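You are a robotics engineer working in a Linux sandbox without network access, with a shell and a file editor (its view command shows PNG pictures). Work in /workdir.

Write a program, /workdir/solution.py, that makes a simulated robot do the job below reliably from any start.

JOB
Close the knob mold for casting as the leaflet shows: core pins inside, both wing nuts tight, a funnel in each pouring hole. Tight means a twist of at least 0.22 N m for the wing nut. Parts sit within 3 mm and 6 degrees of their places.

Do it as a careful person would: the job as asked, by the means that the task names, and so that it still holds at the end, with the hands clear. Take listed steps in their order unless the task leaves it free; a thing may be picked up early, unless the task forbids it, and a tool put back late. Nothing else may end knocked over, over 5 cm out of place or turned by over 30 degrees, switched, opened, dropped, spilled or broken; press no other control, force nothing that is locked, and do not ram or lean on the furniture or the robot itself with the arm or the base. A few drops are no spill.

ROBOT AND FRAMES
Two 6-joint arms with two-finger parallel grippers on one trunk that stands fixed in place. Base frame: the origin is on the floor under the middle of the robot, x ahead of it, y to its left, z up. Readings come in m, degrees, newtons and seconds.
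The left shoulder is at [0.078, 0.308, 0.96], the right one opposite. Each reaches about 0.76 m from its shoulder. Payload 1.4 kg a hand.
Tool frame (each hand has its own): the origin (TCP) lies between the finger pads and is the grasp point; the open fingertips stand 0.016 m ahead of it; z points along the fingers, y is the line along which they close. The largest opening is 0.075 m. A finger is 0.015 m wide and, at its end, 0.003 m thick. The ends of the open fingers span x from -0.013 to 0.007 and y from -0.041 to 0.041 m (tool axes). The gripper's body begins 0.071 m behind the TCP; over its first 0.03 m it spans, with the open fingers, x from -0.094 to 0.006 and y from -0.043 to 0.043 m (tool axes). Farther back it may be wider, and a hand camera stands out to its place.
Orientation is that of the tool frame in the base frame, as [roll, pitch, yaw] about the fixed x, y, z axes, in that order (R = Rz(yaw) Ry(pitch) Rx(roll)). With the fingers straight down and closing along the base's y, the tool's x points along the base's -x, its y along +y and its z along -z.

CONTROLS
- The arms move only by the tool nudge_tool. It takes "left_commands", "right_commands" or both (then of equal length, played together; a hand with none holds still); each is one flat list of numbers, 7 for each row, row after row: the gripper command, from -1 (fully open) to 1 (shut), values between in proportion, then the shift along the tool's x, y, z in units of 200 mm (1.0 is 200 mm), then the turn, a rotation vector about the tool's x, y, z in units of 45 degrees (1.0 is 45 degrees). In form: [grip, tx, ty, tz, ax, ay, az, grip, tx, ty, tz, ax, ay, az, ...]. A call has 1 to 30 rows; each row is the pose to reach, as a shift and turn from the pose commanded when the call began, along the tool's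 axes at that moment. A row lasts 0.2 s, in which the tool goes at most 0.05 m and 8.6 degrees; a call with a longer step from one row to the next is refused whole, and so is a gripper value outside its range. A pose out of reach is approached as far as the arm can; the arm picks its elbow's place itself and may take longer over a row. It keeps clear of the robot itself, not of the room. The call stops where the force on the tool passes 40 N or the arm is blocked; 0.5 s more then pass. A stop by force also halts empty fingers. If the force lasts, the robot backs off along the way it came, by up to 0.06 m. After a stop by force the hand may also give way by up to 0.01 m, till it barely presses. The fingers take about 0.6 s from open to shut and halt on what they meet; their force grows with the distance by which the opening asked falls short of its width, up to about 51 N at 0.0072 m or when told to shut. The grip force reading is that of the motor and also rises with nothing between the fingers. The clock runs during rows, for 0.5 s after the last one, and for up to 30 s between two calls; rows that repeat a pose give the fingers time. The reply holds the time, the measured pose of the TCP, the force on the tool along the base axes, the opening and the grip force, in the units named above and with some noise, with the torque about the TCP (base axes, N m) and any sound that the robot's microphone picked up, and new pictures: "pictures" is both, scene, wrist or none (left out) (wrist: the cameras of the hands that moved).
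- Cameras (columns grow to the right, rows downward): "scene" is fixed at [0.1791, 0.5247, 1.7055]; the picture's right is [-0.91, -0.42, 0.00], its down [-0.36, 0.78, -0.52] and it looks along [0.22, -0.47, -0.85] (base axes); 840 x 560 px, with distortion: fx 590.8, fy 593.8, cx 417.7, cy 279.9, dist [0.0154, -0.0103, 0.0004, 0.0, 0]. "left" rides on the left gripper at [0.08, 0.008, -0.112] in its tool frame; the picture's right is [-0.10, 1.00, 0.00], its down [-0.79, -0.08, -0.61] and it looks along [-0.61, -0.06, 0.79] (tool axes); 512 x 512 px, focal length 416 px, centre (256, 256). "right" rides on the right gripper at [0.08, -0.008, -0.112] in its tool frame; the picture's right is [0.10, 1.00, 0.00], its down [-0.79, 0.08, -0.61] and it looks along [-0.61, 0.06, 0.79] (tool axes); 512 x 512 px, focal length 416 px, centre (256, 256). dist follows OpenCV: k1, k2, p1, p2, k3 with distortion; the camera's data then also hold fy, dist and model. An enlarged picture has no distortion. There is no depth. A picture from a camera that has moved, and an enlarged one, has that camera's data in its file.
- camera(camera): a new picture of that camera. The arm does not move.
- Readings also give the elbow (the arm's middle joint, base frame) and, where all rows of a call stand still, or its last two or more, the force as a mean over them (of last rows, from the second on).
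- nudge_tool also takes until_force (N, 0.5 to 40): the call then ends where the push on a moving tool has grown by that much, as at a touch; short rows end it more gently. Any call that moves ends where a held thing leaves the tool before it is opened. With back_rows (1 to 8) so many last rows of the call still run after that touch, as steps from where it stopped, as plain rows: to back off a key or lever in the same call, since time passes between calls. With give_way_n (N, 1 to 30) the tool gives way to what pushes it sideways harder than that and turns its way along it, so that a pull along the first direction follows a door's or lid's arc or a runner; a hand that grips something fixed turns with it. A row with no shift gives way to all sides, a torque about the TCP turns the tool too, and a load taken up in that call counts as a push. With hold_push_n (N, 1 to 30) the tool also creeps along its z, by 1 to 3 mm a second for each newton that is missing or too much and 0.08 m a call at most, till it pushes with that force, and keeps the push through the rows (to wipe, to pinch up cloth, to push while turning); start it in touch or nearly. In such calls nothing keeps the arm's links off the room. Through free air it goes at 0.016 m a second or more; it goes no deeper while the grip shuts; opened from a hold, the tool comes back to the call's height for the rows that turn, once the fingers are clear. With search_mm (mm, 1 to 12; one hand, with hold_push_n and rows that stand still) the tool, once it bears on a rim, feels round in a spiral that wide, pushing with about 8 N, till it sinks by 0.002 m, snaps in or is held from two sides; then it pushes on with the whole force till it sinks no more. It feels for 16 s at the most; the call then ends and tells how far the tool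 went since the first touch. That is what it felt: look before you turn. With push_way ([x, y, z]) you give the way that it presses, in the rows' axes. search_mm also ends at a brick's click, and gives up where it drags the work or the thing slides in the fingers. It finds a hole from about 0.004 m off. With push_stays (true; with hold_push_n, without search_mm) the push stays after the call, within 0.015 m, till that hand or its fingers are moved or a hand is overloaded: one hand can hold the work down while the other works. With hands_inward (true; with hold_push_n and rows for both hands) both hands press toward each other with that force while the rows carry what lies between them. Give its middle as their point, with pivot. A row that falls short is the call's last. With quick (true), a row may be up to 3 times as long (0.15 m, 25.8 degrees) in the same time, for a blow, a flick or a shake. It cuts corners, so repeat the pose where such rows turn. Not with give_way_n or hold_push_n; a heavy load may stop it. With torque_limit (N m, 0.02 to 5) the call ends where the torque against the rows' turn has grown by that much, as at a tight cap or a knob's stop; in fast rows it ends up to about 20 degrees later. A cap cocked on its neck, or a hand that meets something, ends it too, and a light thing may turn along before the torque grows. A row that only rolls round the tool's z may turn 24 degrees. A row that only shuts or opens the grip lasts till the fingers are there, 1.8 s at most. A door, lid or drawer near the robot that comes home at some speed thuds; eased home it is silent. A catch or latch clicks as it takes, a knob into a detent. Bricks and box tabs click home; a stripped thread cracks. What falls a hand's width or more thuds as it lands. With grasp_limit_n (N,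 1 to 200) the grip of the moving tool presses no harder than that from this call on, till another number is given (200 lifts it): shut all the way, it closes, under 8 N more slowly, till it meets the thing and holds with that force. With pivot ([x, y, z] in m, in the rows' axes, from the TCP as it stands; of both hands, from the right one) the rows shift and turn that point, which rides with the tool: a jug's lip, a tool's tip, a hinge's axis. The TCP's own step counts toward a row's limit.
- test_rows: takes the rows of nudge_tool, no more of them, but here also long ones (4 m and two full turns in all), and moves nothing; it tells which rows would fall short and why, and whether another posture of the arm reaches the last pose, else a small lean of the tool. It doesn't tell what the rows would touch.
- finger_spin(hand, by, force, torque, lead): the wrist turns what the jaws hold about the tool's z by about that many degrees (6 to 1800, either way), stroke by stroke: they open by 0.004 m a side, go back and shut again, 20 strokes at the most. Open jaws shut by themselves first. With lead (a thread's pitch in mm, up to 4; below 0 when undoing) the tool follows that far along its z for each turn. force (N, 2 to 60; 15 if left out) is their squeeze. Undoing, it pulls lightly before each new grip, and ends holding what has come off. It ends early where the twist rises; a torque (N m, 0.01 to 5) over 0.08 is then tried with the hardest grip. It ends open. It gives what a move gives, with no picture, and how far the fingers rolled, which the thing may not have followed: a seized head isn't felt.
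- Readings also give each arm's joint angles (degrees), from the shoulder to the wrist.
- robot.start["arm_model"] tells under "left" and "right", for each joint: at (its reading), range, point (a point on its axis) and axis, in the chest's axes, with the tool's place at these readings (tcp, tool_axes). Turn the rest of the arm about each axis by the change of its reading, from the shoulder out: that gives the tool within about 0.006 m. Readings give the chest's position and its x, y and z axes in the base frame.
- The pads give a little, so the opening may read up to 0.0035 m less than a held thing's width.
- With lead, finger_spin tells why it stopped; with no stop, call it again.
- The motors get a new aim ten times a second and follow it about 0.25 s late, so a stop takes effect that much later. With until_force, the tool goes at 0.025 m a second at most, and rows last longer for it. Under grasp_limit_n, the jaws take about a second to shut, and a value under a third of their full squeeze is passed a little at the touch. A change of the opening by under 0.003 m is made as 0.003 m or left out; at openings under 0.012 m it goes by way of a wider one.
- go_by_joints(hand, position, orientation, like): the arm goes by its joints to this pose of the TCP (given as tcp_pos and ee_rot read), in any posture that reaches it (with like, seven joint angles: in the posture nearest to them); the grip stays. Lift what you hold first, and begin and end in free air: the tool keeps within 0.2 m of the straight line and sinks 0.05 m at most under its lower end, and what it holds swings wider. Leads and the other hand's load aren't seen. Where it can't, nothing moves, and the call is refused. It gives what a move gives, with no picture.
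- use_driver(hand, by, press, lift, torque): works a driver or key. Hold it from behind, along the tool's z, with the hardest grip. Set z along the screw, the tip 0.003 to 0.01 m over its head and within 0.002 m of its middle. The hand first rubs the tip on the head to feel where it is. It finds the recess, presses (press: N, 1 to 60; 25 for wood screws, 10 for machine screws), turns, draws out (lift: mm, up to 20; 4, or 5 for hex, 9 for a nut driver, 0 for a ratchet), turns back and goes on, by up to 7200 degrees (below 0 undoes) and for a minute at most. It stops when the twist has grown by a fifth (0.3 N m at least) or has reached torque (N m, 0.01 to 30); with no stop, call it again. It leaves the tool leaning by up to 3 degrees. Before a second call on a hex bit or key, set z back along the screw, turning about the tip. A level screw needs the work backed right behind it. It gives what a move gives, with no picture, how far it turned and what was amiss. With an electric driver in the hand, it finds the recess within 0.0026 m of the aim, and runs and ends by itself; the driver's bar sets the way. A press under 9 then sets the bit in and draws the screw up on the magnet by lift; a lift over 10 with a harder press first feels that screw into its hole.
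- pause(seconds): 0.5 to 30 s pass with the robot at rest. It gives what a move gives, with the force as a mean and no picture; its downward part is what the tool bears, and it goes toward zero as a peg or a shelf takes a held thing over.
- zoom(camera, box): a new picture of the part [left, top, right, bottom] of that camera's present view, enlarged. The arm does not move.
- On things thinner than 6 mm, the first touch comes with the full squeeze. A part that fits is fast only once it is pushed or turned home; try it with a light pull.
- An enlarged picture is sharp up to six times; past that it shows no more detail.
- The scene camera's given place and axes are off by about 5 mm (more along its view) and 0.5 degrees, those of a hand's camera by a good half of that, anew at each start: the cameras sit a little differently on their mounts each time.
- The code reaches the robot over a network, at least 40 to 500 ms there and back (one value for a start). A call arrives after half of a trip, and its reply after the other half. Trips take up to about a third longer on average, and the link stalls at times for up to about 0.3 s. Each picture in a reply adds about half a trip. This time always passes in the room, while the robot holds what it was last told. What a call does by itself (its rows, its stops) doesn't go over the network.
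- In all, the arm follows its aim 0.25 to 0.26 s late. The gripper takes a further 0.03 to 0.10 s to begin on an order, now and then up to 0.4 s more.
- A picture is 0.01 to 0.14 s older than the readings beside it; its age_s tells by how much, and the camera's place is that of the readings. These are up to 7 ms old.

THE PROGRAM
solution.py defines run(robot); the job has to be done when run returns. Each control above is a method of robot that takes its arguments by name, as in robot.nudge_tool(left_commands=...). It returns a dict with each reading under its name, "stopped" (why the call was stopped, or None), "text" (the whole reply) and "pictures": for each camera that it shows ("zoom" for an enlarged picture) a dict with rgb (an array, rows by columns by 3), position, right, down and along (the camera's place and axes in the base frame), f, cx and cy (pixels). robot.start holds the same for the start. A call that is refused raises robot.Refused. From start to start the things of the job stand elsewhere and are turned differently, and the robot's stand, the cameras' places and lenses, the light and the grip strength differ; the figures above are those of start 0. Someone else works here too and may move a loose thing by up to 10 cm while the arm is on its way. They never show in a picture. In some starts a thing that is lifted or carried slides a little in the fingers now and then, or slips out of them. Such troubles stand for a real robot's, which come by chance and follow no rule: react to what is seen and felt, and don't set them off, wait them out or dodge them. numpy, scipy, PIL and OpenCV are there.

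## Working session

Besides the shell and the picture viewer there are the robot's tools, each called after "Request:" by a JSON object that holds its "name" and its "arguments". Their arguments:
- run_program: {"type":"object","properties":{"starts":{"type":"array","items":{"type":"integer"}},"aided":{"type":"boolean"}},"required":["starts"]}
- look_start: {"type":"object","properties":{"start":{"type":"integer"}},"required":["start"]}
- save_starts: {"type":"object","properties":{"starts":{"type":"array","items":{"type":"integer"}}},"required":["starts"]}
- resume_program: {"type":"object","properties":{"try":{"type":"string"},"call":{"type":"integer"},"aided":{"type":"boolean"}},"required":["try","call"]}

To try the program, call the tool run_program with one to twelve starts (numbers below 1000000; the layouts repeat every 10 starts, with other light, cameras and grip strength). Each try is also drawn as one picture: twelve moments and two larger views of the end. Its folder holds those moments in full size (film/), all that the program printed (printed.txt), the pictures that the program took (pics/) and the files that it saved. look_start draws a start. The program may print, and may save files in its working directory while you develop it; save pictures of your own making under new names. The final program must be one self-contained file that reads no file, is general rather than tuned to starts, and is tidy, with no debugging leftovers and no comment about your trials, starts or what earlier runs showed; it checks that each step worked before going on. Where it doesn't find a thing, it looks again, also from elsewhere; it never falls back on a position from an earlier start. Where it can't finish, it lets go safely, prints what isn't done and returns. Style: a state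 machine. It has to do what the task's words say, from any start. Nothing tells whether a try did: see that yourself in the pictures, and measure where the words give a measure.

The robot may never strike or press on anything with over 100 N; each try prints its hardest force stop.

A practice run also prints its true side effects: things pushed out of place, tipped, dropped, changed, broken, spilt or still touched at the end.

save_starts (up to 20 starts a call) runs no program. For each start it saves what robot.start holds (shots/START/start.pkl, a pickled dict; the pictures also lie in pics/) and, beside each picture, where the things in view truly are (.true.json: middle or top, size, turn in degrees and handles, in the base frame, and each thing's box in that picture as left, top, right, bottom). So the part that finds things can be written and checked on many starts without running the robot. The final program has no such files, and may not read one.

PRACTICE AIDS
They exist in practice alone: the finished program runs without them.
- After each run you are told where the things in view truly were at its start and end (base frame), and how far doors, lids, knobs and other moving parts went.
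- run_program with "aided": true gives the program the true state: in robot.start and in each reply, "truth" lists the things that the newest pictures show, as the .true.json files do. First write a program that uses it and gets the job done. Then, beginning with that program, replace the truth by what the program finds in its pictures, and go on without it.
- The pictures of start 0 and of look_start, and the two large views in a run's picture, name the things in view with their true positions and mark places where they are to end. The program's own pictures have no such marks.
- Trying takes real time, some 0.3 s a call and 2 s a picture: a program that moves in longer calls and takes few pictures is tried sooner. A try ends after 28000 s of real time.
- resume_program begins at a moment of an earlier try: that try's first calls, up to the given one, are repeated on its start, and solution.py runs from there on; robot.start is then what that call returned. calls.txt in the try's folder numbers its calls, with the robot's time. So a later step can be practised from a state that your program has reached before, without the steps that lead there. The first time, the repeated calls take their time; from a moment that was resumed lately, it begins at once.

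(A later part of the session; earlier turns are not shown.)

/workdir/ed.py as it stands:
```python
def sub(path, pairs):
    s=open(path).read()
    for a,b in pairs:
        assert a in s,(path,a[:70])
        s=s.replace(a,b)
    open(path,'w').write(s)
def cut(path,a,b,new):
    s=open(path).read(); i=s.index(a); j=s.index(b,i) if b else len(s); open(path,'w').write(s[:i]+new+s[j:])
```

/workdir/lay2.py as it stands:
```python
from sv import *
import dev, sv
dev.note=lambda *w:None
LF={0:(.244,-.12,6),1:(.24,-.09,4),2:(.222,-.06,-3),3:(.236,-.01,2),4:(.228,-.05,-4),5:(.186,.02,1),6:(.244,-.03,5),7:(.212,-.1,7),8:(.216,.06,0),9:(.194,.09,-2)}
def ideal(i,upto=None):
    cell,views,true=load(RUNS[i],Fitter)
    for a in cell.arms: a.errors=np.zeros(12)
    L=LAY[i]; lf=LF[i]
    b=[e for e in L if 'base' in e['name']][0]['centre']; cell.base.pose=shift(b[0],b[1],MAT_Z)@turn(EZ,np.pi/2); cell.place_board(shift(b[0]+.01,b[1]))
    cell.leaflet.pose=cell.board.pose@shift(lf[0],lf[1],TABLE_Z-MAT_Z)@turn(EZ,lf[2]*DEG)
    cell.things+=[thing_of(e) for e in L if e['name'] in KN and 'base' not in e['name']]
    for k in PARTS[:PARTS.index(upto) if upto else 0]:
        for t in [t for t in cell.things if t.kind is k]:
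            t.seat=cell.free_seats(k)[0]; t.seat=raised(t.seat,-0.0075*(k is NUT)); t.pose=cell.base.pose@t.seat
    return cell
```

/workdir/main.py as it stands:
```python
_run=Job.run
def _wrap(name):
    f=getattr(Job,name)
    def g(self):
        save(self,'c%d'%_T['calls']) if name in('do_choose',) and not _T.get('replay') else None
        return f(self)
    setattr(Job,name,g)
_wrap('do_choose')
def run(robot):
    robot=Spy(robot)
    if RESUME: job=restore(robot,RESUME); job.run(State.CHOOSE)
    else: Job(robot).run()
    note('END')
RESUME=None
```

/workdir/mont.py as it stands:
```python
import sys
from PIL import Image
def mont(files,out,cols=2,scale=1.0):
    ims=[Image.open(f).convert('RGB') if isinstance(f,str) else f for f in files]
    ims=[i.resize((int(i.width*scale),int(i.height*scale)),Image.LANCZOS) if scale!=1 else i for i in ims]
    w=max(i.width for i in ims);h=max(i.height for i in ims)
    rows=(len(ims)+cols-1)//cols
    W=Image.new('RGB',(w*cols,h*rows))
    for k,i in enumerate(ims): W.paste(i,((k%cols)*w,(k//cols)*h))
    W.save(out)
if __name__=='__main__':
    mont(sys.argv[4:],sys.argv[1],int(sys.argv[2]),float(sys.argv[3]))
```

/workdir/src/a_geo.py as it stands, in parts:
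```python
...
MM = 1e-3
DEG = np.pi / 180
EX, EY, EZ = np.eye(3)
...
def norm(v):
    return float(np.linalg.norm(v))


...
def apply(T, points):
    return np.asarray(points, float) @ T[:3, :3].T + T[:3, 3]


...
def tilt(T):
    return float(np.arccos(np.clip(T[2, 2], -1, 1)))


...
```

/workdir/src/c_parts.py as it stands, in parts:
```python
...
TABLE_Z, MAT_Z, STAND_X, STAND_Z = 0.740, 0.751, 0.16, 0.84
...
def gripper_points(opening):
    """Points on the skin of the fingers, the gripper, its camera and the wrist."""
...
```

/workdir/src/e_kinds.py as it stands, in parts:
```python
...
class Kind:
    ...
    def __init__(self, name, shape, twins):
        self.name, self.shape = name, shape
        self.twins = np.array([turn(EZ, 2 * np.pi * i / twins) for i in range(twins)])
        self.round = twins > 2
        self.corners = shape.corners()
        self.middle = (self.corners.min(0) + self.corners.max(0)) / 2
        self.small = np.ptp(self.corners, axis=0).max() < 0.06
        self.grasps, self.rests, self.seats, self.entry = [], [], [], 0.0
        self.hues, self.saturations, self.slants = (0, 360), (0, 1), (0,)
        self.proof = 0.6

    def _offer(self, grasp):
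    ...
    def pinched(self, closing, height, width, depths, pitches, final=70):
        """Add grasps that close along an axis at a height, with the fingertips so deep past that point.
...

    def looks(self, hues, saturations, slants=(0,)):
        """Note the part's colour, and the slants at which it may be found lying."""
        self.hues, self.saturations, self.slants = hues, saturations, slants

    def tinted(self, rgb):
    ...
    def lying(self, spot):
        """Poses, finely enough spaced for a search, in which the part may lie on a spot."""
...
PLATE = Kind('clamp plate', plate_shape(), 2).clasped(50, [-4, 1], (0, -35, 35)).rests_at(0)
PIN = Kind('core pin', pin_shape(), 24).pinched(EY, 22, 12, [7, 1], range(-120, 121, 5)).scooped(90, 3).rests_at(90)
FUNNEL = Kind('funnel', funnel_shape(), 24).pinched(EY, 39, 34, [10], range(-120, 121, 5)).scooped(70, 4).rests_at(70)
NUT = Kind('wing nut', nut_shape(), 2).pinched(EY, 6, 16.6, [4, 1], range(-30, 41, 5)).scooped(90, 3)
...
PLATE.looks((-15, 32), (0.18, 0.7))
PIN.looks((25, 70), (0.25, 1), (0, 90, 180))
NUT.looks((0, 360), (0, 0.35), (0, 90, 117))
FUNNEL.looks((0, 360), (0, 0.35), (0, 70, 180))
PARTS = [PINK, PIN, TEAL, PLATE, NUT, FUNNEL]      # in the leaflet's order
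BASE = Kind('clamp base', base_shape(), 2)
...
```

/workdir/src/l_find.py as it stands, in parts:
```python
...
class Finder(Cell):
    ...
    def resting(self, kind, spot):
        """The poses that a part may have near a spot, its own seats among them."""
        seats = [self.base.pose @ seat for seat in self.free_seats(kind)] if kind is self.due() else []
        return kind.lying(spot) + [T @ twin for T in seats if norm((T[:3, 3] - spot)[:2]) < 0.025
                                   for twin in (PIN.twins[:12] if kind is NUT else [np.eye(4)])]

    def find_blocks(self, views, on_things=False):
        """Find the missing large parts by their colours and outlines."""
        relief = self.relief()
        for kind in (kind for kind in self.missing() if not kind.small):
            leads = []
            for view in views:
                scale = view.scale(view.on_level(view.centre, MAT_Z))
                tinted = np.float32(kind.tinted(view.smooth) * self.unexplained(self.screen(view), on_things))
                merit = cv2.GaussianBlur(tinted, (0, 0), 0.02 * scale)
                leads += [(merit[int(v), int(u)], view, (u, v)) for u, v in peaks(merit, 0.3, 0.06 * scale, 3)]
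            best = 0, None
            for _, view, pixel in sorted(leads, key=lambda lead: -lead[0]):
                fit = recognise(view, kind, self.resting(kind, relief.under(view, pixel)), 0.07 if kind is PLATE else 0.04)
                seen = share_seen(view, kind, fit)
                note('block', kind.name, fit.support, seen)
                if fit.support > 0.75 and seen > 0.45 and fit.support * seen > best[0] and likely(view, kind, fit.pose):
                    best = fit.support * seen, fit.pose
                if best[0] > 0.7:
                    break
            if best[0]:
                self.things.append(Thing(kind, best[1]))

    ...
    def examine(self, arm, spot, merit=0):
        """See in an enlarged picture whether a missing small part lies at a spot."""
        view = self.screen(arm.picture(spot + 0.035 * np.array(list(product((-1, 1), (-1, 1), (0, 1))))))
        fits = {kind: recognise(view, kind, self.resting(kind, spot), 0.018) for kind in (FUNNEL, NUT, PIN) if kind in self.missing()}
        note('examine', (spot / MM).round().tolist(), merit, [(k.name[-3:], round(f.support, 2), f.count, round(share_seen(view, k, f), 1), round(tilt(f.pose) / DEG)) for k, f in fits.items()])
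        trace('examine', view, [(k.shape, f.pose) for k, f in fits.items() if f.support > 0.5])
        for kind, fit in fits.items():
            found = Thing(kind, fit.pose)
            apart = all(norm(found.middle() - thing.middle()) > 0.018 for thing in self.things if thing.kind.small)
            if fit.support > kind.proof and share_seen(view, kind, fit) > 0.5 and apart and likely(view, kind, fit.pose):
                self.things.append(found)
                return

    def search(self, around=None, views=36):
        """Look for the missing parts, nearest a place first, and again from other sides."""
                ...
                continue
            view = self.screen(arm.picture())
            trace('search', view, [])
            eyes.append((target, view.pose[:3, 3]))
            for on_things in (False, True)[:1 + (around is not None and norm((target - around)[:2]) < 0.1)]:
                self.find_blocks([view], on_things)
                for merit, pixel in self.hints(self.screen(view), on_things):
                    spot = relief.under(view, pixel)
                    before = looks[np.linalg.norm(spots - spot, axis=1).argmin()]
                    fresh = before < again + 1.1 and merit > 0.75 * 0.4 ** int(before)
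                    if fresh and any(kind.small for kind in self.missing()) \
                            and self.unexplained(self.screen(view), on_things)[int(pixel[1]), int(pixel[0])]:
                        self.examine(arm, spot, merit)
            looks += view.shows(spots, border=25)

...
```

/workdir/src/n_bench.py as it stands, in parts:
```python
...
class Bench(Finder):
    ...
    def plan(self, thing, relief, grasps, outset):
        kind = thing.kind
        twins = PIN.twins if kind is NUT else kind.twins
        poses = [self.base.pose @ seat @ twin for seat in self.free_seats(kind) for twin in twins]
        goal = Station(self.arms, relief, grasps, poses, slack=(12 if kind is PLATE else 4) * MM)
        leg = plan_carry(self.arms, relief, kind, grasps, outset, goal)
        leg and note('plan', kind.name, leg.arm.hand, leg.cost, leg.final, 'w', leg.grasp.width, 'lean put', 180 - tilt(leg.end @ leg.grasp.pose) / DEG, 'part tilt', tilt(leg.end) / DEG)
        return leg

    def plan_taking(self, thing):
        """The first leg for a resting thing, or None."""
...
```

```bash
cd /workdir; grep -v -E 'sight|block|colour' runs/043_start53/log.txt | cut -c1-190 | head -75
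```

```text
[0 0s] >> CALIBRATE
[16 48s] left mount 0.963 [2.9 1. -0.1 0.5 0.7 0.5] [0.0, -0.4, 0.7, -2.0, 0.7, -0.3] [-0. -0. 0.9 -0.2 -0.1 -0.2] [0.3, 0.3, 0.4, 0.3, 0.3, 0.3, 0.2]
[32 99s] right mount 0.965 [1.5 -2.2 -0.6 -0.4 0.5 -0.3] [-0.2, -0.0, 0.7, 1.4, 3.8, -2.7] [0.7 4.1 -1. 0.1 -0. -0.2] [0.4, 0.4, 0.4, 0.3, 0.3, 0.3, 0.2, 0.3, 0.3, 0.6, 0.7, 0.5, 0.3, 0.4]
[32 99s] >> SURVEY
[49 135s] leaflet 0.229 0.236 -0.01 2
[49 135s] >> SEARCH
[52 143s] examine [297.0, -2.0, 751.0] 1.85 [('nel', 0.33, 146, 0.5, 72), ('nut', 0.37, 96, 0.5, 110), ('pin', 0.49, 127, 0.8, 88)]
[53 143s] examine [307.0, 66.0, 751.0] 1.63 [('nel', 0.24, 214, 1.0, 180), ('nut', 0.15, 236, 1.1, 81), ('pin', 0.99, 145, 1.0, 0)]
[54 143s] examine [311.0, 15.0, 751.0] 1.58 [('nel', 0.37, 142, 0.8, 65), ('nut', 0.19, 255, 0.9, 5), ('pin', 0.99, 149, 1.0, 0)]
[55 143s] examine [608.0, 53.0, 740.0] 1.58 [('nel', 0.21, 259, 0.8, 70), ('nut', 0.77, 223, 0.9, 2)]
[56 143s] examine [320.0, 136.0, 751.0] 1.23 [('nel', 0.44, 180, 1.0, 65), ('nut', 0.81, 149, 0.6, 90)]
[60 162s] examine [458.0, -192.0, 751.0] 1.38 [('nel', 0.99, 180, 0.8, 0)]
[61 162s] examine [221.0, -131.0, 740.0] 0.782 [('nel', 0.53, 41, 0.2, 0)]
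[65 172s] examine [388.0, 410.0, 740.0] 0.754 [('nel', 0.26, 129, 0.4, 68)]
[68 177s] examine [518.0, 412.0, 740.0] 0.623 [('nel', 0.23, 244, 0.8, 72)]
[71 183s] examine [600.0, 36.0, 740.0] 0.318 [('nel', 0.32, 92, 0.5, 67)]
[76 191s] examine [279.0, 306.0, 751.0] 0.789 [('nel', 0.27, 169, 0.6, 70)]
[81 205s] examine [328.0, -276.0, 740.0] 2.04 [('nel', 0.94, 70, 0.4, 69)]
[82 205s] examine [341.0, -254.0, 740.0] 1.37 [('nel', 0.45, 142, 0.5, 67)]
[83 205s] examine [583.0, -251.0, 751.0] 0.899 [('nel', 0.4, 305, 1.0, 72)]
[86 213s] examine [332.0, -257.0, 740.0] 1.88 [('nel', 0.81, 303, 1.0, 69)]
[86 213s] found [('half', 312, 381, 765, 1), ('half', 501, 310, 764, 1), ('late', 533, -115, 765, 1), (' pin', 314, 69, 765, 0), (' pin', 307, 10, 765, 0), (' nut', 609, 55, 752, 2), (' nut'
[86 213s] >> CHOOSE
[86 213s] plan pink mold half left 0.00065 True w 0.056 lean put 1.21e-06 part tilt 1.21e-06
[86 213s] >> TAKE
[89 223s] spot pink mold half 0.977 467 [0.9 -0.5 0. 0.2 -0.6 -0.3]
[89 223s] approach [0.8 -0.6 0. 0.2 -0.6 -0.3] lean 0.644
[92 228s] closed 0.0532 52.4 [-0.2 -0. 0.5 -0.4 -0. 0.5]
[94 229s] load 0.968 427 0.673 [-0.5 -0.1 -0.1 -0.1 0. -0.3]
[94 229s] plan pink mold half left 0.000156 True w 0.056 lean put 0.437 part tilt 1.21e-06
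[94 229s] >> INSERT
[97 239s] load 0.958 430 2.89 [-0.5 -0.2 5. 0.5 -1.8 -0.1]
[97 239s] mold 1 101 [-0.3 -0.8 0.6 -0.3 -0.3 -0.3]
[100 244s] mold 0.921 101 [-0.4 -0.2 0.8 0. 0. 0.1]
[100 244s] hover [1. 0.5 7.1 -0.1 0.1 -0. ]
[102 247s] mold 0.927 124 [-0. -0.2 -0.2 0.1 0. -0.1]
[102 247s] hover [-1.6 -0.7 8.4 0.1 0. 0.2]
[104 250s] mold 0.958 120 [-0.3 -0.2 0.1 0.1 0. -0. ]
[104 250s] hover [0.2 0.5 8.7 0. -0.3 -0.1]
[105 252s] down [1.3 -0. 0.1 -0.3 -0.5 -0. ] [0.3, -0.2, 3.0]
[106 254s] seat [2.3 0.9 -0. -0.3 -0.4 -0. ] [-1.1, 0.9, 3.2]
[110 257s] PLACED pink mold half 0.978 435 [0.4 0.5 -0.3 -0.1 -0.1 0. ]
[110 257s] >> CHOOSE
[110 257s] plan core pin left 0.7 True w 0.012 lean put 0.125 part tilt 0.125
[110 257s] plan core pin left 0.7 True w 0.012 lean put 0.125 part tilt 0.125
[110 257s] >> TAKE
[112 264s] spot core pin 0.893 145 [1.7 -1.2 1.5 -0.4 0.7 -0. ]
[112 264s] approach [1.8 -1.1 1.5 -0.4 0.7 -0. ] lean 0.586
[116 269s] closed 0.0108 53.3 [-0.4 0.2 -0.4 0.1 -0.3 -0.3]
[118 270s] load 0.853 65 0.974 [-0.9 -0.2 -0.1 -0.1 0.5 0. ]
[118 270s] plan core pin left 0.7 True w 0.012 lean put 0.686 part tilt 0.125
[118 270s] >> INSERT
[125 283s] hover [-1.4 1.2 15.4 -0. -0. 0. ]
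[128 287s] hover [0.7 0.1 13.2 -0.1 -0. 0. ]
[129 290s] down [0.2 -0.2 5. -0.3 0.3 0.1] [-0.4, 0.0, 1.6]
[130 292s] seat [0.2 -0.8 -1.1 0. 0.3 0.2] [0.7, -0.1, 3.1]
[135 300s] mold 0.283 1059 [0. -1.1 0.4 0.8 -0.2 0. ]
[135 300s] mold 0.336 832 [0.1 0. 0.7 -0. -0. 0. ]
[135 300s] PLACED core pin 0.102 108 [1.3 -0.3 3.5 1.7 5.4 0. ]
[135 300s] SETBACK INSERT the core pin did not stay in its place
[135 300s] >> RECOVER
[136 303s] >> CHOOSE
[136 303s] >> SEARCH
[138 305s] mold 0.262 739 [-16.2 -1.7 2.9 -0.3 -1.5 -1.5]
[140 313s] mold 0.402 785 [2.7 2.6 0.4 0.3 -0.4 0.3]
[142 318s] mold 0.39 744 [1.7 1.7 -0.5 -0.1 -0.1 0.2]
[145 331s] mold 0.547 981 [0.7 2. -1.3 0.5 -0.1 0.6]
[145 331s] SETBACK SEARCH the mold is not to be found
[145 331s] >> RECOVER
[145 331s] >> CHOOSE
[145 331s] >> AUDIT
[148 343s] mold 0.317 637 [-5.2 -1.3 -0.5 -0.6 -0.2 1.7]
[150 350s] mold 0.291 912 [1.8 -0.1 0.4 0.3 -0.7 0. ]
[152 358s] mold 0.391 883 [1.9 1.4 0.1 -0.1 -0.3 0.3]
[155 371s] mold 0.592 913 [0.7 1.3 -0.8 0.5 -0. 0.5]
```

```bash
cd /workdir; ls runs/043_start53/*.jpg | sed -n 28,48p | xargs -n1 basename | tr '\n' ' '; d=runs/043_start53; python3 mont.py v/a.png 4 0.8 $d/t0110*placed.jpg $d/t0118*load.jpg $d/t0128*look.jpg $d/t0135*placed.jpg runs/043_start50/$(ls runs/043_start50 | grep placed | sed -n 1p) runs/043_start50/$(ls runs/043_start50 | grep placed | sed -n 2p) $(ls $d/t0056*examine.jpg) $(ls $d/t0055*examine.jpg); grep -E 'examine|found|PLACED|SETB' runs/043_start50/log.txt | head -24| cut -c1-170; grep -E '^\[1(29|3[0-5]) ' $d/log.txt | cut -c1-200
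```

```text
t0100_028_look.jpg t0102_029_look.jpg t0104_030_look.jpg t0110_031_placed.jpg t0112_032_spot.jpg t0118_033_load.jpg t0122_034_look.jpg t0125_035_look.jpg t0128_036_look.jpg t0135_037_placed.jpg t0156_038_placed.jpg t0160_039_search.jpg t0161_040_examine.jpg t0162_041_examine.jpg t0163_042_examine.jpg t0164_043_examine.jpg t0165_044_examine.jpg t0166_045_examine.jpg t0171_046_search.jpg t0172_047_examine.jpg t0173_048_examine.jpg [56 162s] examine [384.0, 70.0, 751.0] 1.86 [('nel', 0.32, 293, 1.0, 72), ('nut', 0.86, 212, 1.0, 91), ('pin', 0.44, 147, 1.0, 180)]
[57 162s] examine [551.0, 184.0, 751.0] 1.85 [('nel', 0.41, 146, 0.7, 0), ('nut', 0.85, 236, 0.9, 91), ('pin', 0.39, 155, 1.0, 89)]
[58 162s] examine [615.0, 35.0, 751.0] 1.69 [('nel', 0.26, 213, 1.0, 180), ('pin', 0.97, 145, 1.0, 1)]
[59 162s] examine [348.0, 151.0, 740.0] 1.57 [('nel', 0.33, 116, 0.4, 73), ('pin', 0.55, 94, 0.6, 95)]
[63 179s] examine [539.0, -274.0, 751.0] 1.21 [('nel', 0.22, 184, 0.8, 0), ('pin', 0.22, 154, 1.0, 89)]
[64 179s] examine [382.0, -178.0, 751.0] 0.965 [('nel', 0.25, 248, 0.9, 61), ('pin', 0.28, 147, 1.0, 179)]
[65 179s] examine [673.0, -263.0, 751.0] 0.839 [('nel', 0.29, 128, 0.7, 70), ('pin', 0.17, 158, 1.0, 87)]
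[66 179s] examine [515.0, -279.0, 751.0] 0.814 [('nel', 0.18, 303, 1.0, 67), ('pin', 0.24, 154, 1.0, 98)]
[67 179s] examine [404.0, -177.0, 751.0] 0.794 [('nel', 0.99, 195, 0.9, 0), ('pin', 0.26, 120, 0.9, 84)]
[71 197s] examine [572.0, 391.0, 740.0] 0.91 [('nel', 0.35, 120, 0.7, 70), ('pin', 0.38, 153, 1.0, 90)]
[72 197s] examine [657.0, 382.0, 751.0] 0.803 [('nel', 0.37, 181, 1.0, 75), ('pin', 0.24, 138, 1.0, 88)]
[76 211s] examine [645.0, -264.0, 751.0] 1.06 [('nel', 0.28, 195, 0.7, 70), ('pin', 0.35, 101, 0.7, 88)]
[77 211s] examine [677.0, -261.0, 751.0] 0.795 [('nel', 0.24, 254, 0.9, 70), ('pin', 0.25, 120, 0.8, 95)]
[81 224s] examine [350.0, 373.0, 751.0] 1.24 [('nel', 0.25, 301, 1.0, 74), ('pin', 0.33, 138, 1.0, 179)]
[82 224s] examine [373.0, 383.0, 740.0] 0.963 [('nel', 0.21, 298, 1.0, 71), ('pin', 0.3, 154, 1.0, 90)]
[89 240s] examine [356.0, 143.0, 751.0] 1.73 [('nel', 0.37, 197, 1.0, 180), ('pin', 1.0, 126, 1.0, 1)]
[93 251s] examine [362.0, -243.0, 740.0] 1.88 [('nel', 0.25, 282, 1.0, 64)]
[94 251s] examine [375.0, -275.0, 751.0] 1.55 [('nel', 0.42, 189, 1.0, 0)]
[95 251s] examine [343.0, -271.0, 740.0] 1.24 [('nel', 1.0, 189, 1.0, 0)]
[95 251s] found [('half', 372, -20, 767, 0), ('half', 642, 299, 762, 0), ('late', 626, -138, 763, 0), (' nut', 386, 71, 759, 91), (' nut', 553, 195, 756, 91), (' pin', 61
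[117 297s] PLACED pink mold half 0.994 404 [0.3 0.3 -0.2 0.1 -0.1 -0.1]
[142 343s] PLACED core pin 0.12 109 [-0.3 0. -0.5 -0.5 -1.2 -0. ]
[142 343s] SETBACK INSERT the core pin did not stay in its place
[152 372s] examine [506.0, -29.0, 778.0] 2.29 [('pin', 0.57, 115, 0.8, 1)]
[129 290s] down [0.2 -0.2 5. -0.3 0.3 0.1] [-0.4, 0.0, 1.6]
[130 292s] seat [0.2 -0.8 -1.1 0. 0.3 0.2] [0.7, -0.1, 3.1]
[135 300s] mold 0.283 1059 [0. -1.1 0.4 0.8 -0.2 0. ]
[135 300s] mold 0.336 832 [0.1 0. 0.7 -0. -0. 0. ]
[135 300s] PLACED core pin 0.102 108 [1.3 -0.3 3.5 1.7 5.4 0. ]
[135 300s] SETBACK INSERT the core pin did not stay in its place
[135 300s] >> RECOVER
```

View /workdir/v/a.png

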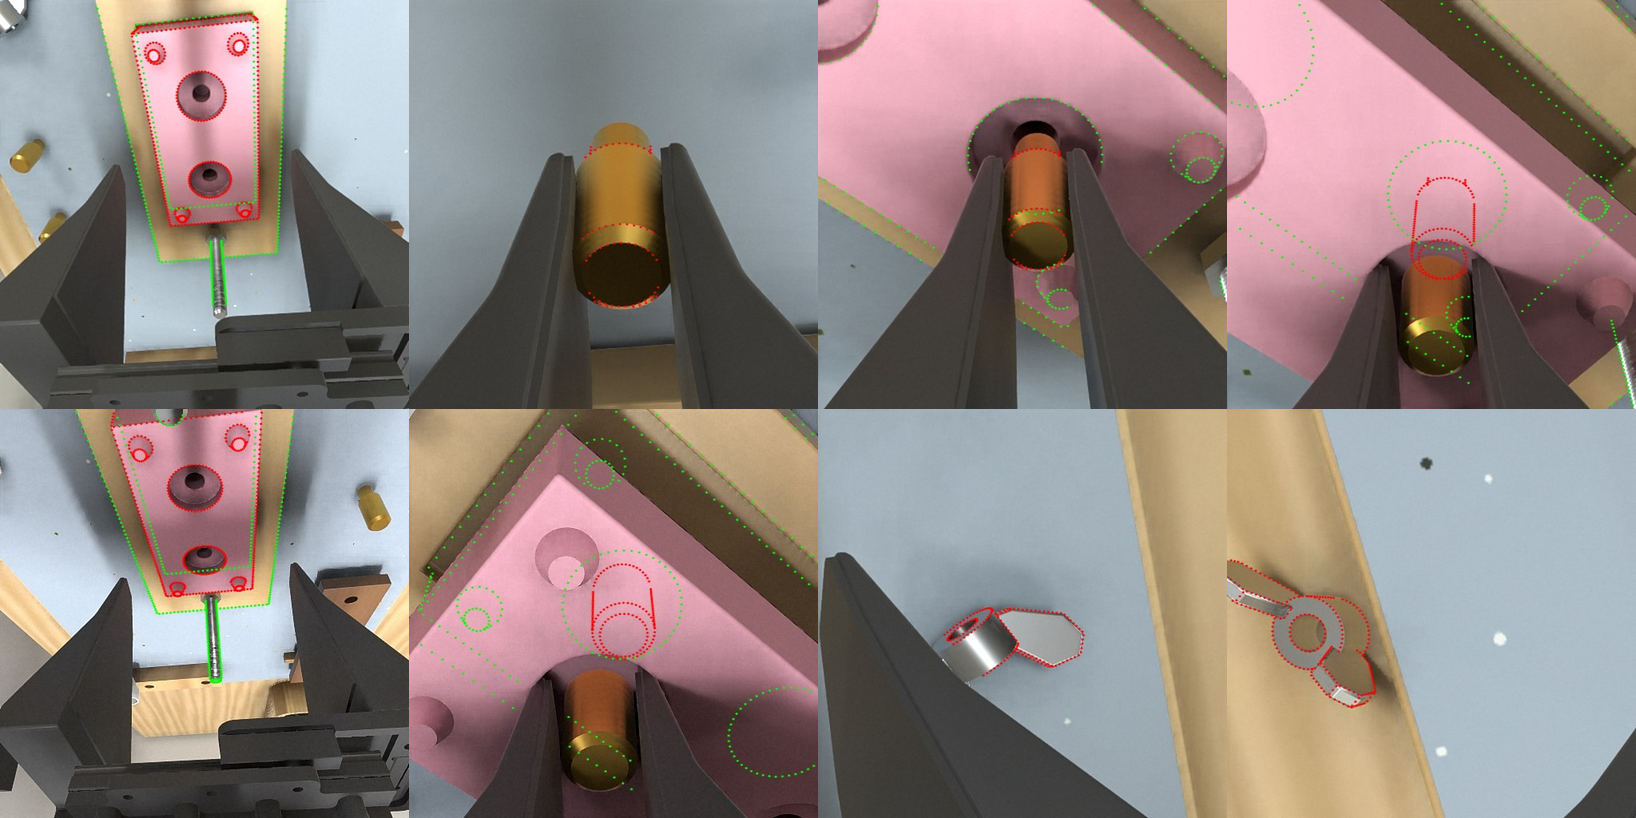

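```bash
cd /workdir; python3 - <<'E'
from ed import *
sub('src/e_kinds.py',[("pinched(EY, 22, 12, [7, 1],","pinched(EY, 23.5, 12, [4, 2, 0.5],"),
("\n        self.proof = 0.6",""),("self.hues, self.saturations, self.slants = (0, 360), (0, 1), (0,)","self.proof, self.hues, self.saturations, self.slants = 0.75, (0, 360), (0, 1), (0,)"),
('''    def looks(self, hues, saturations, slants=(0,)):
        """Note the part's colour, and the slants at which it may be found lying."""
        self.hues, self.saturations, self.slants = hues, saturations, slants
''','''    def looks(self, hues, saturations):
        self.hues, self.saturations = hues, saturations

    def lies(self, slants, proof):
        """Note the slants at which the part may be found, and how much of its lines must be seen to believe in it."""
        self.slants, self.proof = slants, proof
'''),
('''PIN.looks((25, 70), (0.25, 1), (0, 90, 180))
NUT.looks((0, 360), (0, 0.35), (0, 90, 117))
FUNNEL.looks((0, 360), (0, 0.35), (0, 70, 180))
''','''PIN.lies((0, 90, 180), 0.72)
NUT.lies((0, 90, 117), 0.58)
FUNNEL.lies((0, 70, 180), 0.68)
''')])
sub('src/n_bench.py',[("slack=(12 if kind is PLATE else 4) * MM","slack={PLATE: 12, PIN: -1}.get(kind, 4) * MM")])
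sub('src/l_find.py',[("spot + 0.035 * np.array(list(product((-1, 1), (-1, 1), (0, 1))))","spot + 0.04 * np.array(list(product((-1, 1), (-1, 1), (0, 1))))"),
("self.resting(kind, spot), 0.018)","self.resting(kind, spot), 0.03 if kind is FUNNEL else 0.018)"),
("fit.support > 0.75 and seen","fit.support > kind.proof and seen"),
("                self.things.append(found)\n                return\n","                self.things.append(found)\n                return True\n        return False\n"),
('''                    before = looks[np.linalg.norm(spots - spot, axis=1).argmin()]
                    fresh = before < again + 1.1 and merit > 0.75 * 0.4 ** int(before)
''','''                    at = np.linalg.norm((spots - spot)[:, :2], axis=1).argmin()
                    fresh = looks[at] < again + 1.1 and merit > 0.75 * 0.4 ** int(looks[at])
'''),
('''                        self.examine(arm, spot, merit)
''','''                        if not self.examine(arm, spot, merit) and merit > 1.3 and looks[at] < 1:
                            weight[at] *= 400
''')])
E
cat > t.py <<'E'
from lay2 import *
for i in (0,3,8):
    cell=ideal(i,PIN)
    for t in [t for t in cell.things if t.kind is PIN]:
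        l=cell.plan_taking(t); T=l.end@l.grasp.pose; print(i,l.cost,l.final,l.grasp.cost,'lean',180-tilt(T)/DEG,'tip over pink',(apply(T,gripper_points(l.grasp.opening))[:,2].min()-MAT_Z-0.0386)/MM)
E
OMP_NUM_THREADS=1 python3 t.py; ./mk.sh main.py
```

```text
0 1.0623703686528547 True 0.0 lean 10.000000000000028 tip over pink 2.0853869010891355
0 3.36010992664717 True 0.5 lean 40.0 tip over pink 1.8879890084779403
3 0.7 True 0.0 lean 0.0 tip over pink 3.200000000000057
3 0.7 True 0.0 lean 0.0 tip over pink 3.200000000000057
8 13.148198746793632 False 0.5 lean 19.99999999999997 tip over pink -37.02272867087656
8 0.7 True 0.0 lean 0.0 tip over pink 3.200000000000057
```

```bash
cd /workdir && cat mk.sh && cat main.py && wc -l src/*.py && ls runs | tail -5 && cat lg.sh lgs.sh
```

```text
#!/bin/bash
cd /workdir && cat src/[a-y]_*.py devkit.py mlib.py "$@" > solution.py && python3 -c "import solution"
_run=Job.run
def _wrap(name):
    f=getattr(Job,name)
    def g(self):
        save(self,'c%d'%_T['calls']) if name in('do_choose',) and not _T.get('replay') else None
        return f(self)
    setattr(Job,name,g)
_wrap('do_choose')
def run(robot):
    robot=Spy(robot)
    if RESUME: job=restore(robot,RESUME); job.run(State.CHOOSE)
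    else: Job(robot).run()
    note('END')
RESUME=None
   102 src/a_geo.py
   150 src/b_shape.py
   130 src/c_parts.py
   193 src/d_view.py
   145 src/e_kinds.py
    89 src/f_kin.py
   192 src/g_arm.py
    94 src/h_room.py
    92 src/i_plan.py
   286 src/k_cell.py
   188 src/l_find.py
   285 src/n_bench.py
   111 src/p_nuts.py
   199 src/q_job.py
  2256 total
040_start27
041_start27
042_start27
043_start50
043_start53
#!/bin/bash
# last run's log
d=$(ls -d /workdir/runs/* | tail -${2:-1} | head -1); echo $d; cut -c1-${1:-230} $d/log.txt
#!/bin/bash
# logs of the last batch: lgs.sh grep-pattern [width]
n=$(ls /workdir/runs | tail -1 | cut -c1-3); for d in /workdir/runs/${n}_*; do echo "== $(basename $d)"; grep -E "$1" $d/log.txt | cut -c1-${2:-200}; done
```

```bash
cd /workdir && ./mk.sh main.py && cat src/n_bench.py
```

```text
# ---------------------------------------------------------------- handling the parts

def upright(kind, T, goal):
    """The pose at a goal that is turned least from T, among those that look the same."""
    if kind.round or kind is NUT:
        return frame(aligning(T[:3, 2], goal[:3, 2]) @ T[:3, :3], goal[:3, 3])
    return min(goal @ kind.twins, key=lambda G: norm(gap(G, T)[3:]))


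class Insertion:
    """The steps by which a held part is put into its seat."""

    STUD = stud_shape()

    def __init__(self, bench, leg):
        self.bench, self.arm, self.turned = bench, leg.arm, leg.end
        self.kind = leg.arm.load[0].kind
        self.seat = min(bench.free_seats(self.kind), key=lambda S: norm(gap(bench.base.pose @ S, leg.end)[:2]))
        self.entry, self.tries = self.kind.entry, 0
        self.sides = self.arm.sides(self.tool(self.entry))

    def place(self, height):
        return upright(self.kind, self.turned, self.bench.base.pose @ self.seat) @ shift(z=height)

    def tool(self, height):
        return self.place(height) @ inv(self.arm.load[1])

    def miss(self):
        return gap(self.arm.pose() @ self.arm.load[1], self.place(0))

    def survey(self):
        """See the seat past the held part, from near by."""
        bench, arm, T = self.bench, self.arm, self.tool(self.entry)
        if self.kind.small:
            there = raised(T, 32 * MM)
        else:
            rise = MAT_Z + 0.125 - self.place(self.entry)[2, 3]
            there = max((shift(*(T[:3, 1] * side + rise * EZ)) @ T for side in (-0.05, 0.05)), key=arm.room)
        bench.travel(arm, raised(there, 0.012))
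        arm.stroke(there, self.sides, 12 * MM)
        bench.look(arm, True)
        if self.kind is NUT:
            self.spot_stud()
        if min(arm.room(self.tool(0)), arm.room(self.tool(self.entry + 20 * MM))) < 0:
            raise Setback(f'the {self.kind.name} has turned in the fingers')
        if not self.kind.small:
            bench.travel(arm, self.tool(self.entry + 25 * MM))
        arm.droop_gain[:] = 0.8

    def spot_stud(self):
        """The plate has play on the studs, so the stud itself is measured."""
        bench = self.bench
        foot = bench.base.pose @ shift(*self.seat[:2, 3])
        view = bench.screen(self.arm.picture(apply(foot, [(x, x, 0.083 + z) for x in (-0.02, 0.02) for z in (-0.02, 0.02)])), bench.base)
        fit = best_of(fit_pose([view], self.STUD, foot @ shift(x, y), spread((1, 1, 0.01), 0.01), MM, None, foot)
                      for x, y in product((-0.7 * MM, 0, 0.7 * MM), repeat=2))
        note('stud', fit.support, fit.count, gap(fit.pose, foot))
        trace('stud', view, [(self.STUD, fit.pose), (bench.mold(), bench.base.pose)])
        if fit.support > 0.5 and norm(gap(fit.pose, foot)[:2]) < 2 * MM:
            self.seat = shift(*(inv(bench.base.pose) @ fit.pose)[:2, 3], self.seat[2, 3])

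    def gauge(self, gain):
        """A small part that bears on the rim tells how far from the camera it is held."""
        arm = self.arm
        thing, hold = arm.load
        ray = unit(thing.pose[:3, 3] - (arm.pose() @ arm.mount)[:3, 3])
        deeper = gain * np.clip(self.miss()[2] - self.entry, -4 * MM, 4 * MM) / -ray[2]
        arm.load = thing, inv(arm.pose()) @ shift(*(deeper * ray)) @ arm.pose() @ hold

    def touch_rim(self):
        self.arm.stroke(self.tool(self.entry - 5 * MM) @ shift(y=5 * MM), self.sides, 25 * MM, free=False)
        self.bench.look(self.arm)
        note('gauge', self.miss(), self.arm.value('ft_force').tolist())
        self.gauge(1.0)

    def hover(self, most):
        """Come down to just over the entry, till that repeats well."""
        for count in range(most):
            self.arm.stroke(self.tool(self.entry + 3 * MM), self.sides)
            self.bench.look(self.arm)
            note('hover', self.miss())
            if norm(self.miss()[:2]) < (0.9 if count else 0.5) * MM:
                break

    def enter(self):
        """Lower the part into its guide, with each try a little farther off the aim. Tells whether it is in."""
        arm = self.arm
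        aim, inside = self.entry - np.array((9, 4.2) if self.entry > 8 * MM else (6, 2.2)) * MM
        aside = 0.5 * MM * np.sqrt(max(self.tries - 1, 0)) * np.array([np.cos(2.4 * self.tries), np.sin(2.4 * self.tries)])
        self.tries += 1
        arm.stroke(shift(*aside) @ self.tool(aim), self.sides, self.entry + 20 * MM - aim, free=False)
        note('down', self.miss(), arm.value('ft_force').tolist())
        if self.miss()[2] > inside - 1.2 * MM:
            self.bench.look(arm)
            note('seen', self.miss())
        height = self.miss()[2]
        if height > inside + MM and self.kind.small:
            self.gauge(0.6)
        return height <= inside

    def press(self):
        """Push the part home; the plate is let go just short, with the fingertips clear of the half beneath it."""
        end = 3 * MM if self.kind is PLATE else -7 * MM
        self.arm.glide(shift(*self.miss()[:2]) @ self.tool(end), 5 * MM, free=False)
        note('seat', self.miss(), self.arm.value('ft_force').tolist())


class Bench(Finder):
    """Taking parts up, carrying them and putting them in."""

    def __init__(self, robot):
        super().__init__(robot)
        self.grasped = []       # arm and pose of the tool for each grasp so far; they aren't liked a second time
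        self.lost_at = None

    def lose(self, thing):
        self.things.remove(thing)
        self.lost_at = thing.middle()

    def plan(self, thing, relief, grasps, outset):
        kind = thing.kind
        twins = PIN.twins if kind is NUT else kind.twins
        poses = [self.base.pose @ seat @ twin for seat in self.free_seats(kind) for twin in twins]
        goal = Station(self.arms, relief, grasps, poses, slack={PLATE: 12, PIN: -1}.get(kind, 4) * MM)
        leg = plan_carry(self.arms, relief, kind, grasps, outset, goal)
        leg and note('plan', kind.name, leg.arm.hand, leg.cost, leg.final, 'w', leg.grasp.width, 'lean put', 180 - tilt(leg.end @ leg.grasp.pose) / DEG, 'part tilt', tilt(leg.end) / DEG)
        return leg

    def plan_taking(self, thing):
        """The first leg for a resting thing, or None."""
        relief, grasps = self.relief(thing), thing.kind.grasps
        lift = relief.lift(thing)
        source = Station(self.arms, relief, grasps, thing.kind.equals(raised(thing.pose, lift)))
        for arm, T in self.grasped:
            tools = source.tools[self.arms.index(arm)]
            alike = np.linalg.norm(tools[:, :3, :3] - T[:3, :3], axis=(1, 2)) < 0.25
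            source.costs[self.arms.index(arm)] += 2 * (alike & (np.linalg.norm(tools[:, :3, 3] - T[:3, 3], axis=1) < 0.015))
        leg = self.plan(thing, relief, grasps, source.costs)
        if leg:
            leg.thing = thing
            leg.start = raised(source.parts[self.arms.index(leg.arm), grasps.index(leg.grasp)], -lift)
        return leg

    def plan_onward(self, leg, final):
        """The leg for a thing as it truly sits in the fingers."""
        (thing, hold), grasp = leg.arm.load, leg.grasp
        grasps = [*thing.kind.grasps, Grasp(inv(hold), grasp.width, grasp.opening, 0, final and grasp.final, grasp.up)]
        outset = np.full((2, len(grasps)), np.inf)
        outset[self.arms.index(leg.arm), -1] = 0
        return self.plan(thing, self.relief(), grasps, outset)

    # -- taking up and letting go

    def approach(self, leg):
        """Go over a thing and look at it. Returns where to close the fingers, or None if the plan no longer fits."""
        arm, thing, pose, kind = leg.arm, leg.thing, leg.start, leg.thing.kind
        arm.grip = 1 - 2 * leg.grasp.opening / 0.075
        self.travel(arm, raised(pose @ leg.grasp.pose, 0.05))
        if not self.spot(arm, thing, 0.02):
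            self.lose(thing)
            raise Setback(f'the {kind.name} is not where it was')
        now = min(kind.equals(thing.pose), key=lambda P: norm(gap(P, pose)[3:]))
        if kind.round and tilt(thing.pose) < 25 * DEG:
            now = upright(kind, pose, thing.pose)
        change = gap(now @ shift(*kind.middle), pose @ shift(*kind.middle))
        note('approach', change, 'lean', 180 - tilt(now @ leg.grasp.pose) / DEG)
        if norm(change[:2]) > 12 * MM or norm(change[3:]) > 10 * DEG or arm.room(now @ leg.grasp.pose) < DEG:
            return None
        thing.pose = now if kind.round else min(thing.pose @ kind.twins, key=lambda P: norm(gap(P, now)[3:]))
        return now @ leg.grasp.pose

    def take(self, leg, T):
        arm, thing = leg.arm, leg.thing
        self.grasped.append((arm, T))
        arm.glide(raised(T, 0.03))
        if not arm.reach(T, 1.5 * MM, 2) and norm(gap(arm.pose(), T)[:3]) > 4.5 * MM:
            note('short', gap(arm.pose(), T))
            raise Setback(f'the fingers did not get to the {thing.kind.name}')
        arm.set_opening(0)
        note('closed', arm.opening(), arm.value('finger_force'), gap(arm.pose(), T))
        if not leg.grasp.holds(arm.opening()):
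            arm.set_opening(max(leg.grasp.opening, arm.opening() + 6 * MM))
            raise Setback(f'the fingers missed the {thing.kind.name}')
        hold = inv(arm.pose()) @ thing.pose
        hold[1, 3] -= (inv(arm.pose()) @ T)[1, 3]
        arm.load = thing, hold
        arm.droop_gain[:] = 0.8
        arm.glide(raised(arm.pose(), 0.05))
        thing.pose = arm.pose() @ hold
        if leg.grasp.rough:
            return
        view = self.screen(arm.picture(thing.corners(8 * MM)))
        seen = self.spot_load(arm, view, True)
        trace('load', view, [(thing.shape, thing.pose)])
        if not seen:
            raise Setback(f'the {thing.kind.name} sits oddly in the fingers')

    def release(self, arm, opening):
        thing, hold = arm.load
        thing.pose, thing.shape, arm.load = arm.pose() @ hold, thing.kind.shape, None
        arm.play([arm.read()], free=False)
        arm.set_opening(opening)
        arm.droop_gain[:] = 0.8
        arm.glide(raised(arm.pose(), 0.045))

    def put_down(self, leg):
        """Set the held thing on the mat, to be taken up anew."""
        arm = leg.arm
        thing, hold = arm.load
        T = leg.end @ inv(hold)
        self.travel(arm, raised(T, 0.03))
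        arm.glide(raised(T, 0.008))
        arm.glide(raised(T, -0.004), 4 * MM, free=False)
        note('relay', gap(arm.pose(), T), arm.value('ft_force').tolist())
        self.release(arm, leg.grasp.opening)
        if tilt(thing.pose) < 40 * DEG:
            thing.pose = frame(levelled(thing.pose)[:3, :3], (*thing.pose[:2, 3], apply(leg.end, thing.kind.corners)[:, 2].min()))
        if not self.spot(arm, thing, 0.02):
            self.lose(thing)

    def put_back(self, leg):
        """Set the held thing down where it was taken up."""
        thing, hold = leg.arm.load
        end = self.grasped[-1][1] @ hold
        floor, lowest = (apply(T, thing.kind.corners)[:, 2].min() for T in (leg.start, end))
        self.put_down(Leg(leg.arm, leg.grasp, raised(end, max(floor - lowest, 0)), False, 0))

    # -- putting in

    def look(self, arm, afresh=False):
        """Measure the held thing and the mold in the same pictures."""
        thing, hold = arm.load
        thing.pose = arm.pose() @ hold
        views = [self.screen(arm.picture())]
        if thing.kind.small:
            views.append(self.screen(arm.picture(thing.corners(14 * MM))))
        if not self.spot_load(arm, views[-1]):
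            raise Setback(f'the {thing.kind.name} sits oddly in the fingers')
        seen = not afresh and self.spot_mold(views, 0, 1) or self.spot_mold(views, 0.015)
        trace('look', views[-1], [(thing.shape, thing.pose), (self.mold(), self.base.pose)])
        if not seen and (afresh or thing.kind.small):
            raise Setback('the mold is not where it was')
        return views[-1]

    def insert(self, leg):
        """Bring the held thing over its seat, lower it into its guide and press it home. Returns that seat."""
        job = Insertion(self, leg)
        for attempt in range(4):
            job.survey()
            if job.kind is NUT and not attempt:
                job.touch_rim()
            for hovers in (3, 1, 1, 1):
                job.hover(hovers)
                if job.enter():
                    job.press()
                    self.release(leg.arm, leg.grasp.opening)
                    return inv(self.base.pose) @ job.place(0)
            leg.arm.glide(raised(leg.arm.pose(), 0.02), 8 * MM)
        raise Setback(f'the {job.kind.name} does not go in')

    def check_seat(self, arm, thing, seat):
        """Look at a thing that was let go at a seat, and note it as seated if it is."""
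        kind = thing.kind
        thing.seat, thing.pose = seat, self.base.pose @ seat
        views = [arm.picture()] + ([arm.picture(thing.corners(0.02))] if kind.small else [])
        self.spot_mold(views, 0.006)
        thing.seat = None
        self.spot_mold(views, 0, 1)
        place = thing.pose = self.base.pose @ seat
        found = search_pose(views[-1], kind.shape, [place], 6 * MM, thing, level=False)
        prior = spread((1, 1, 2), (3, 3, 3)) if kind.small else spread(2, 2)
        fit = best_of(fit_pose(views[-1:], kind.shape, T, prior, 3 * MM, thing, place) for T in [place, *(T for _, T in found)])
        off = inv(place) @ fit.pose
        note('PLACED', kind.name, fit.support, fit.count, gap(off, np.eye(4)))
        trace('placed', views[-1], [(kind.shape, fit.pose), (self.mold(), self.base.pose)])
        if fit.support < 0.55 or not likely(views[-1], kind, fit.pose):
            self.lose(thing)
            raise Setback(f'the {kind.name} did not stay in its place')
        if norm(off[:2, 3]) > 3.5 * MM or off[2, 3] > 3 * MM or tilt(off) > (6 if kind.small else 1.5) * DEG:
            thing.pose = fit.pose
            raise Setback(f'the {kind.name} does not sit right')
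        thing.seat = seat if kind.small else seat @ flat(off)
        thing.pose = self.base.pose @ thing.seat
```

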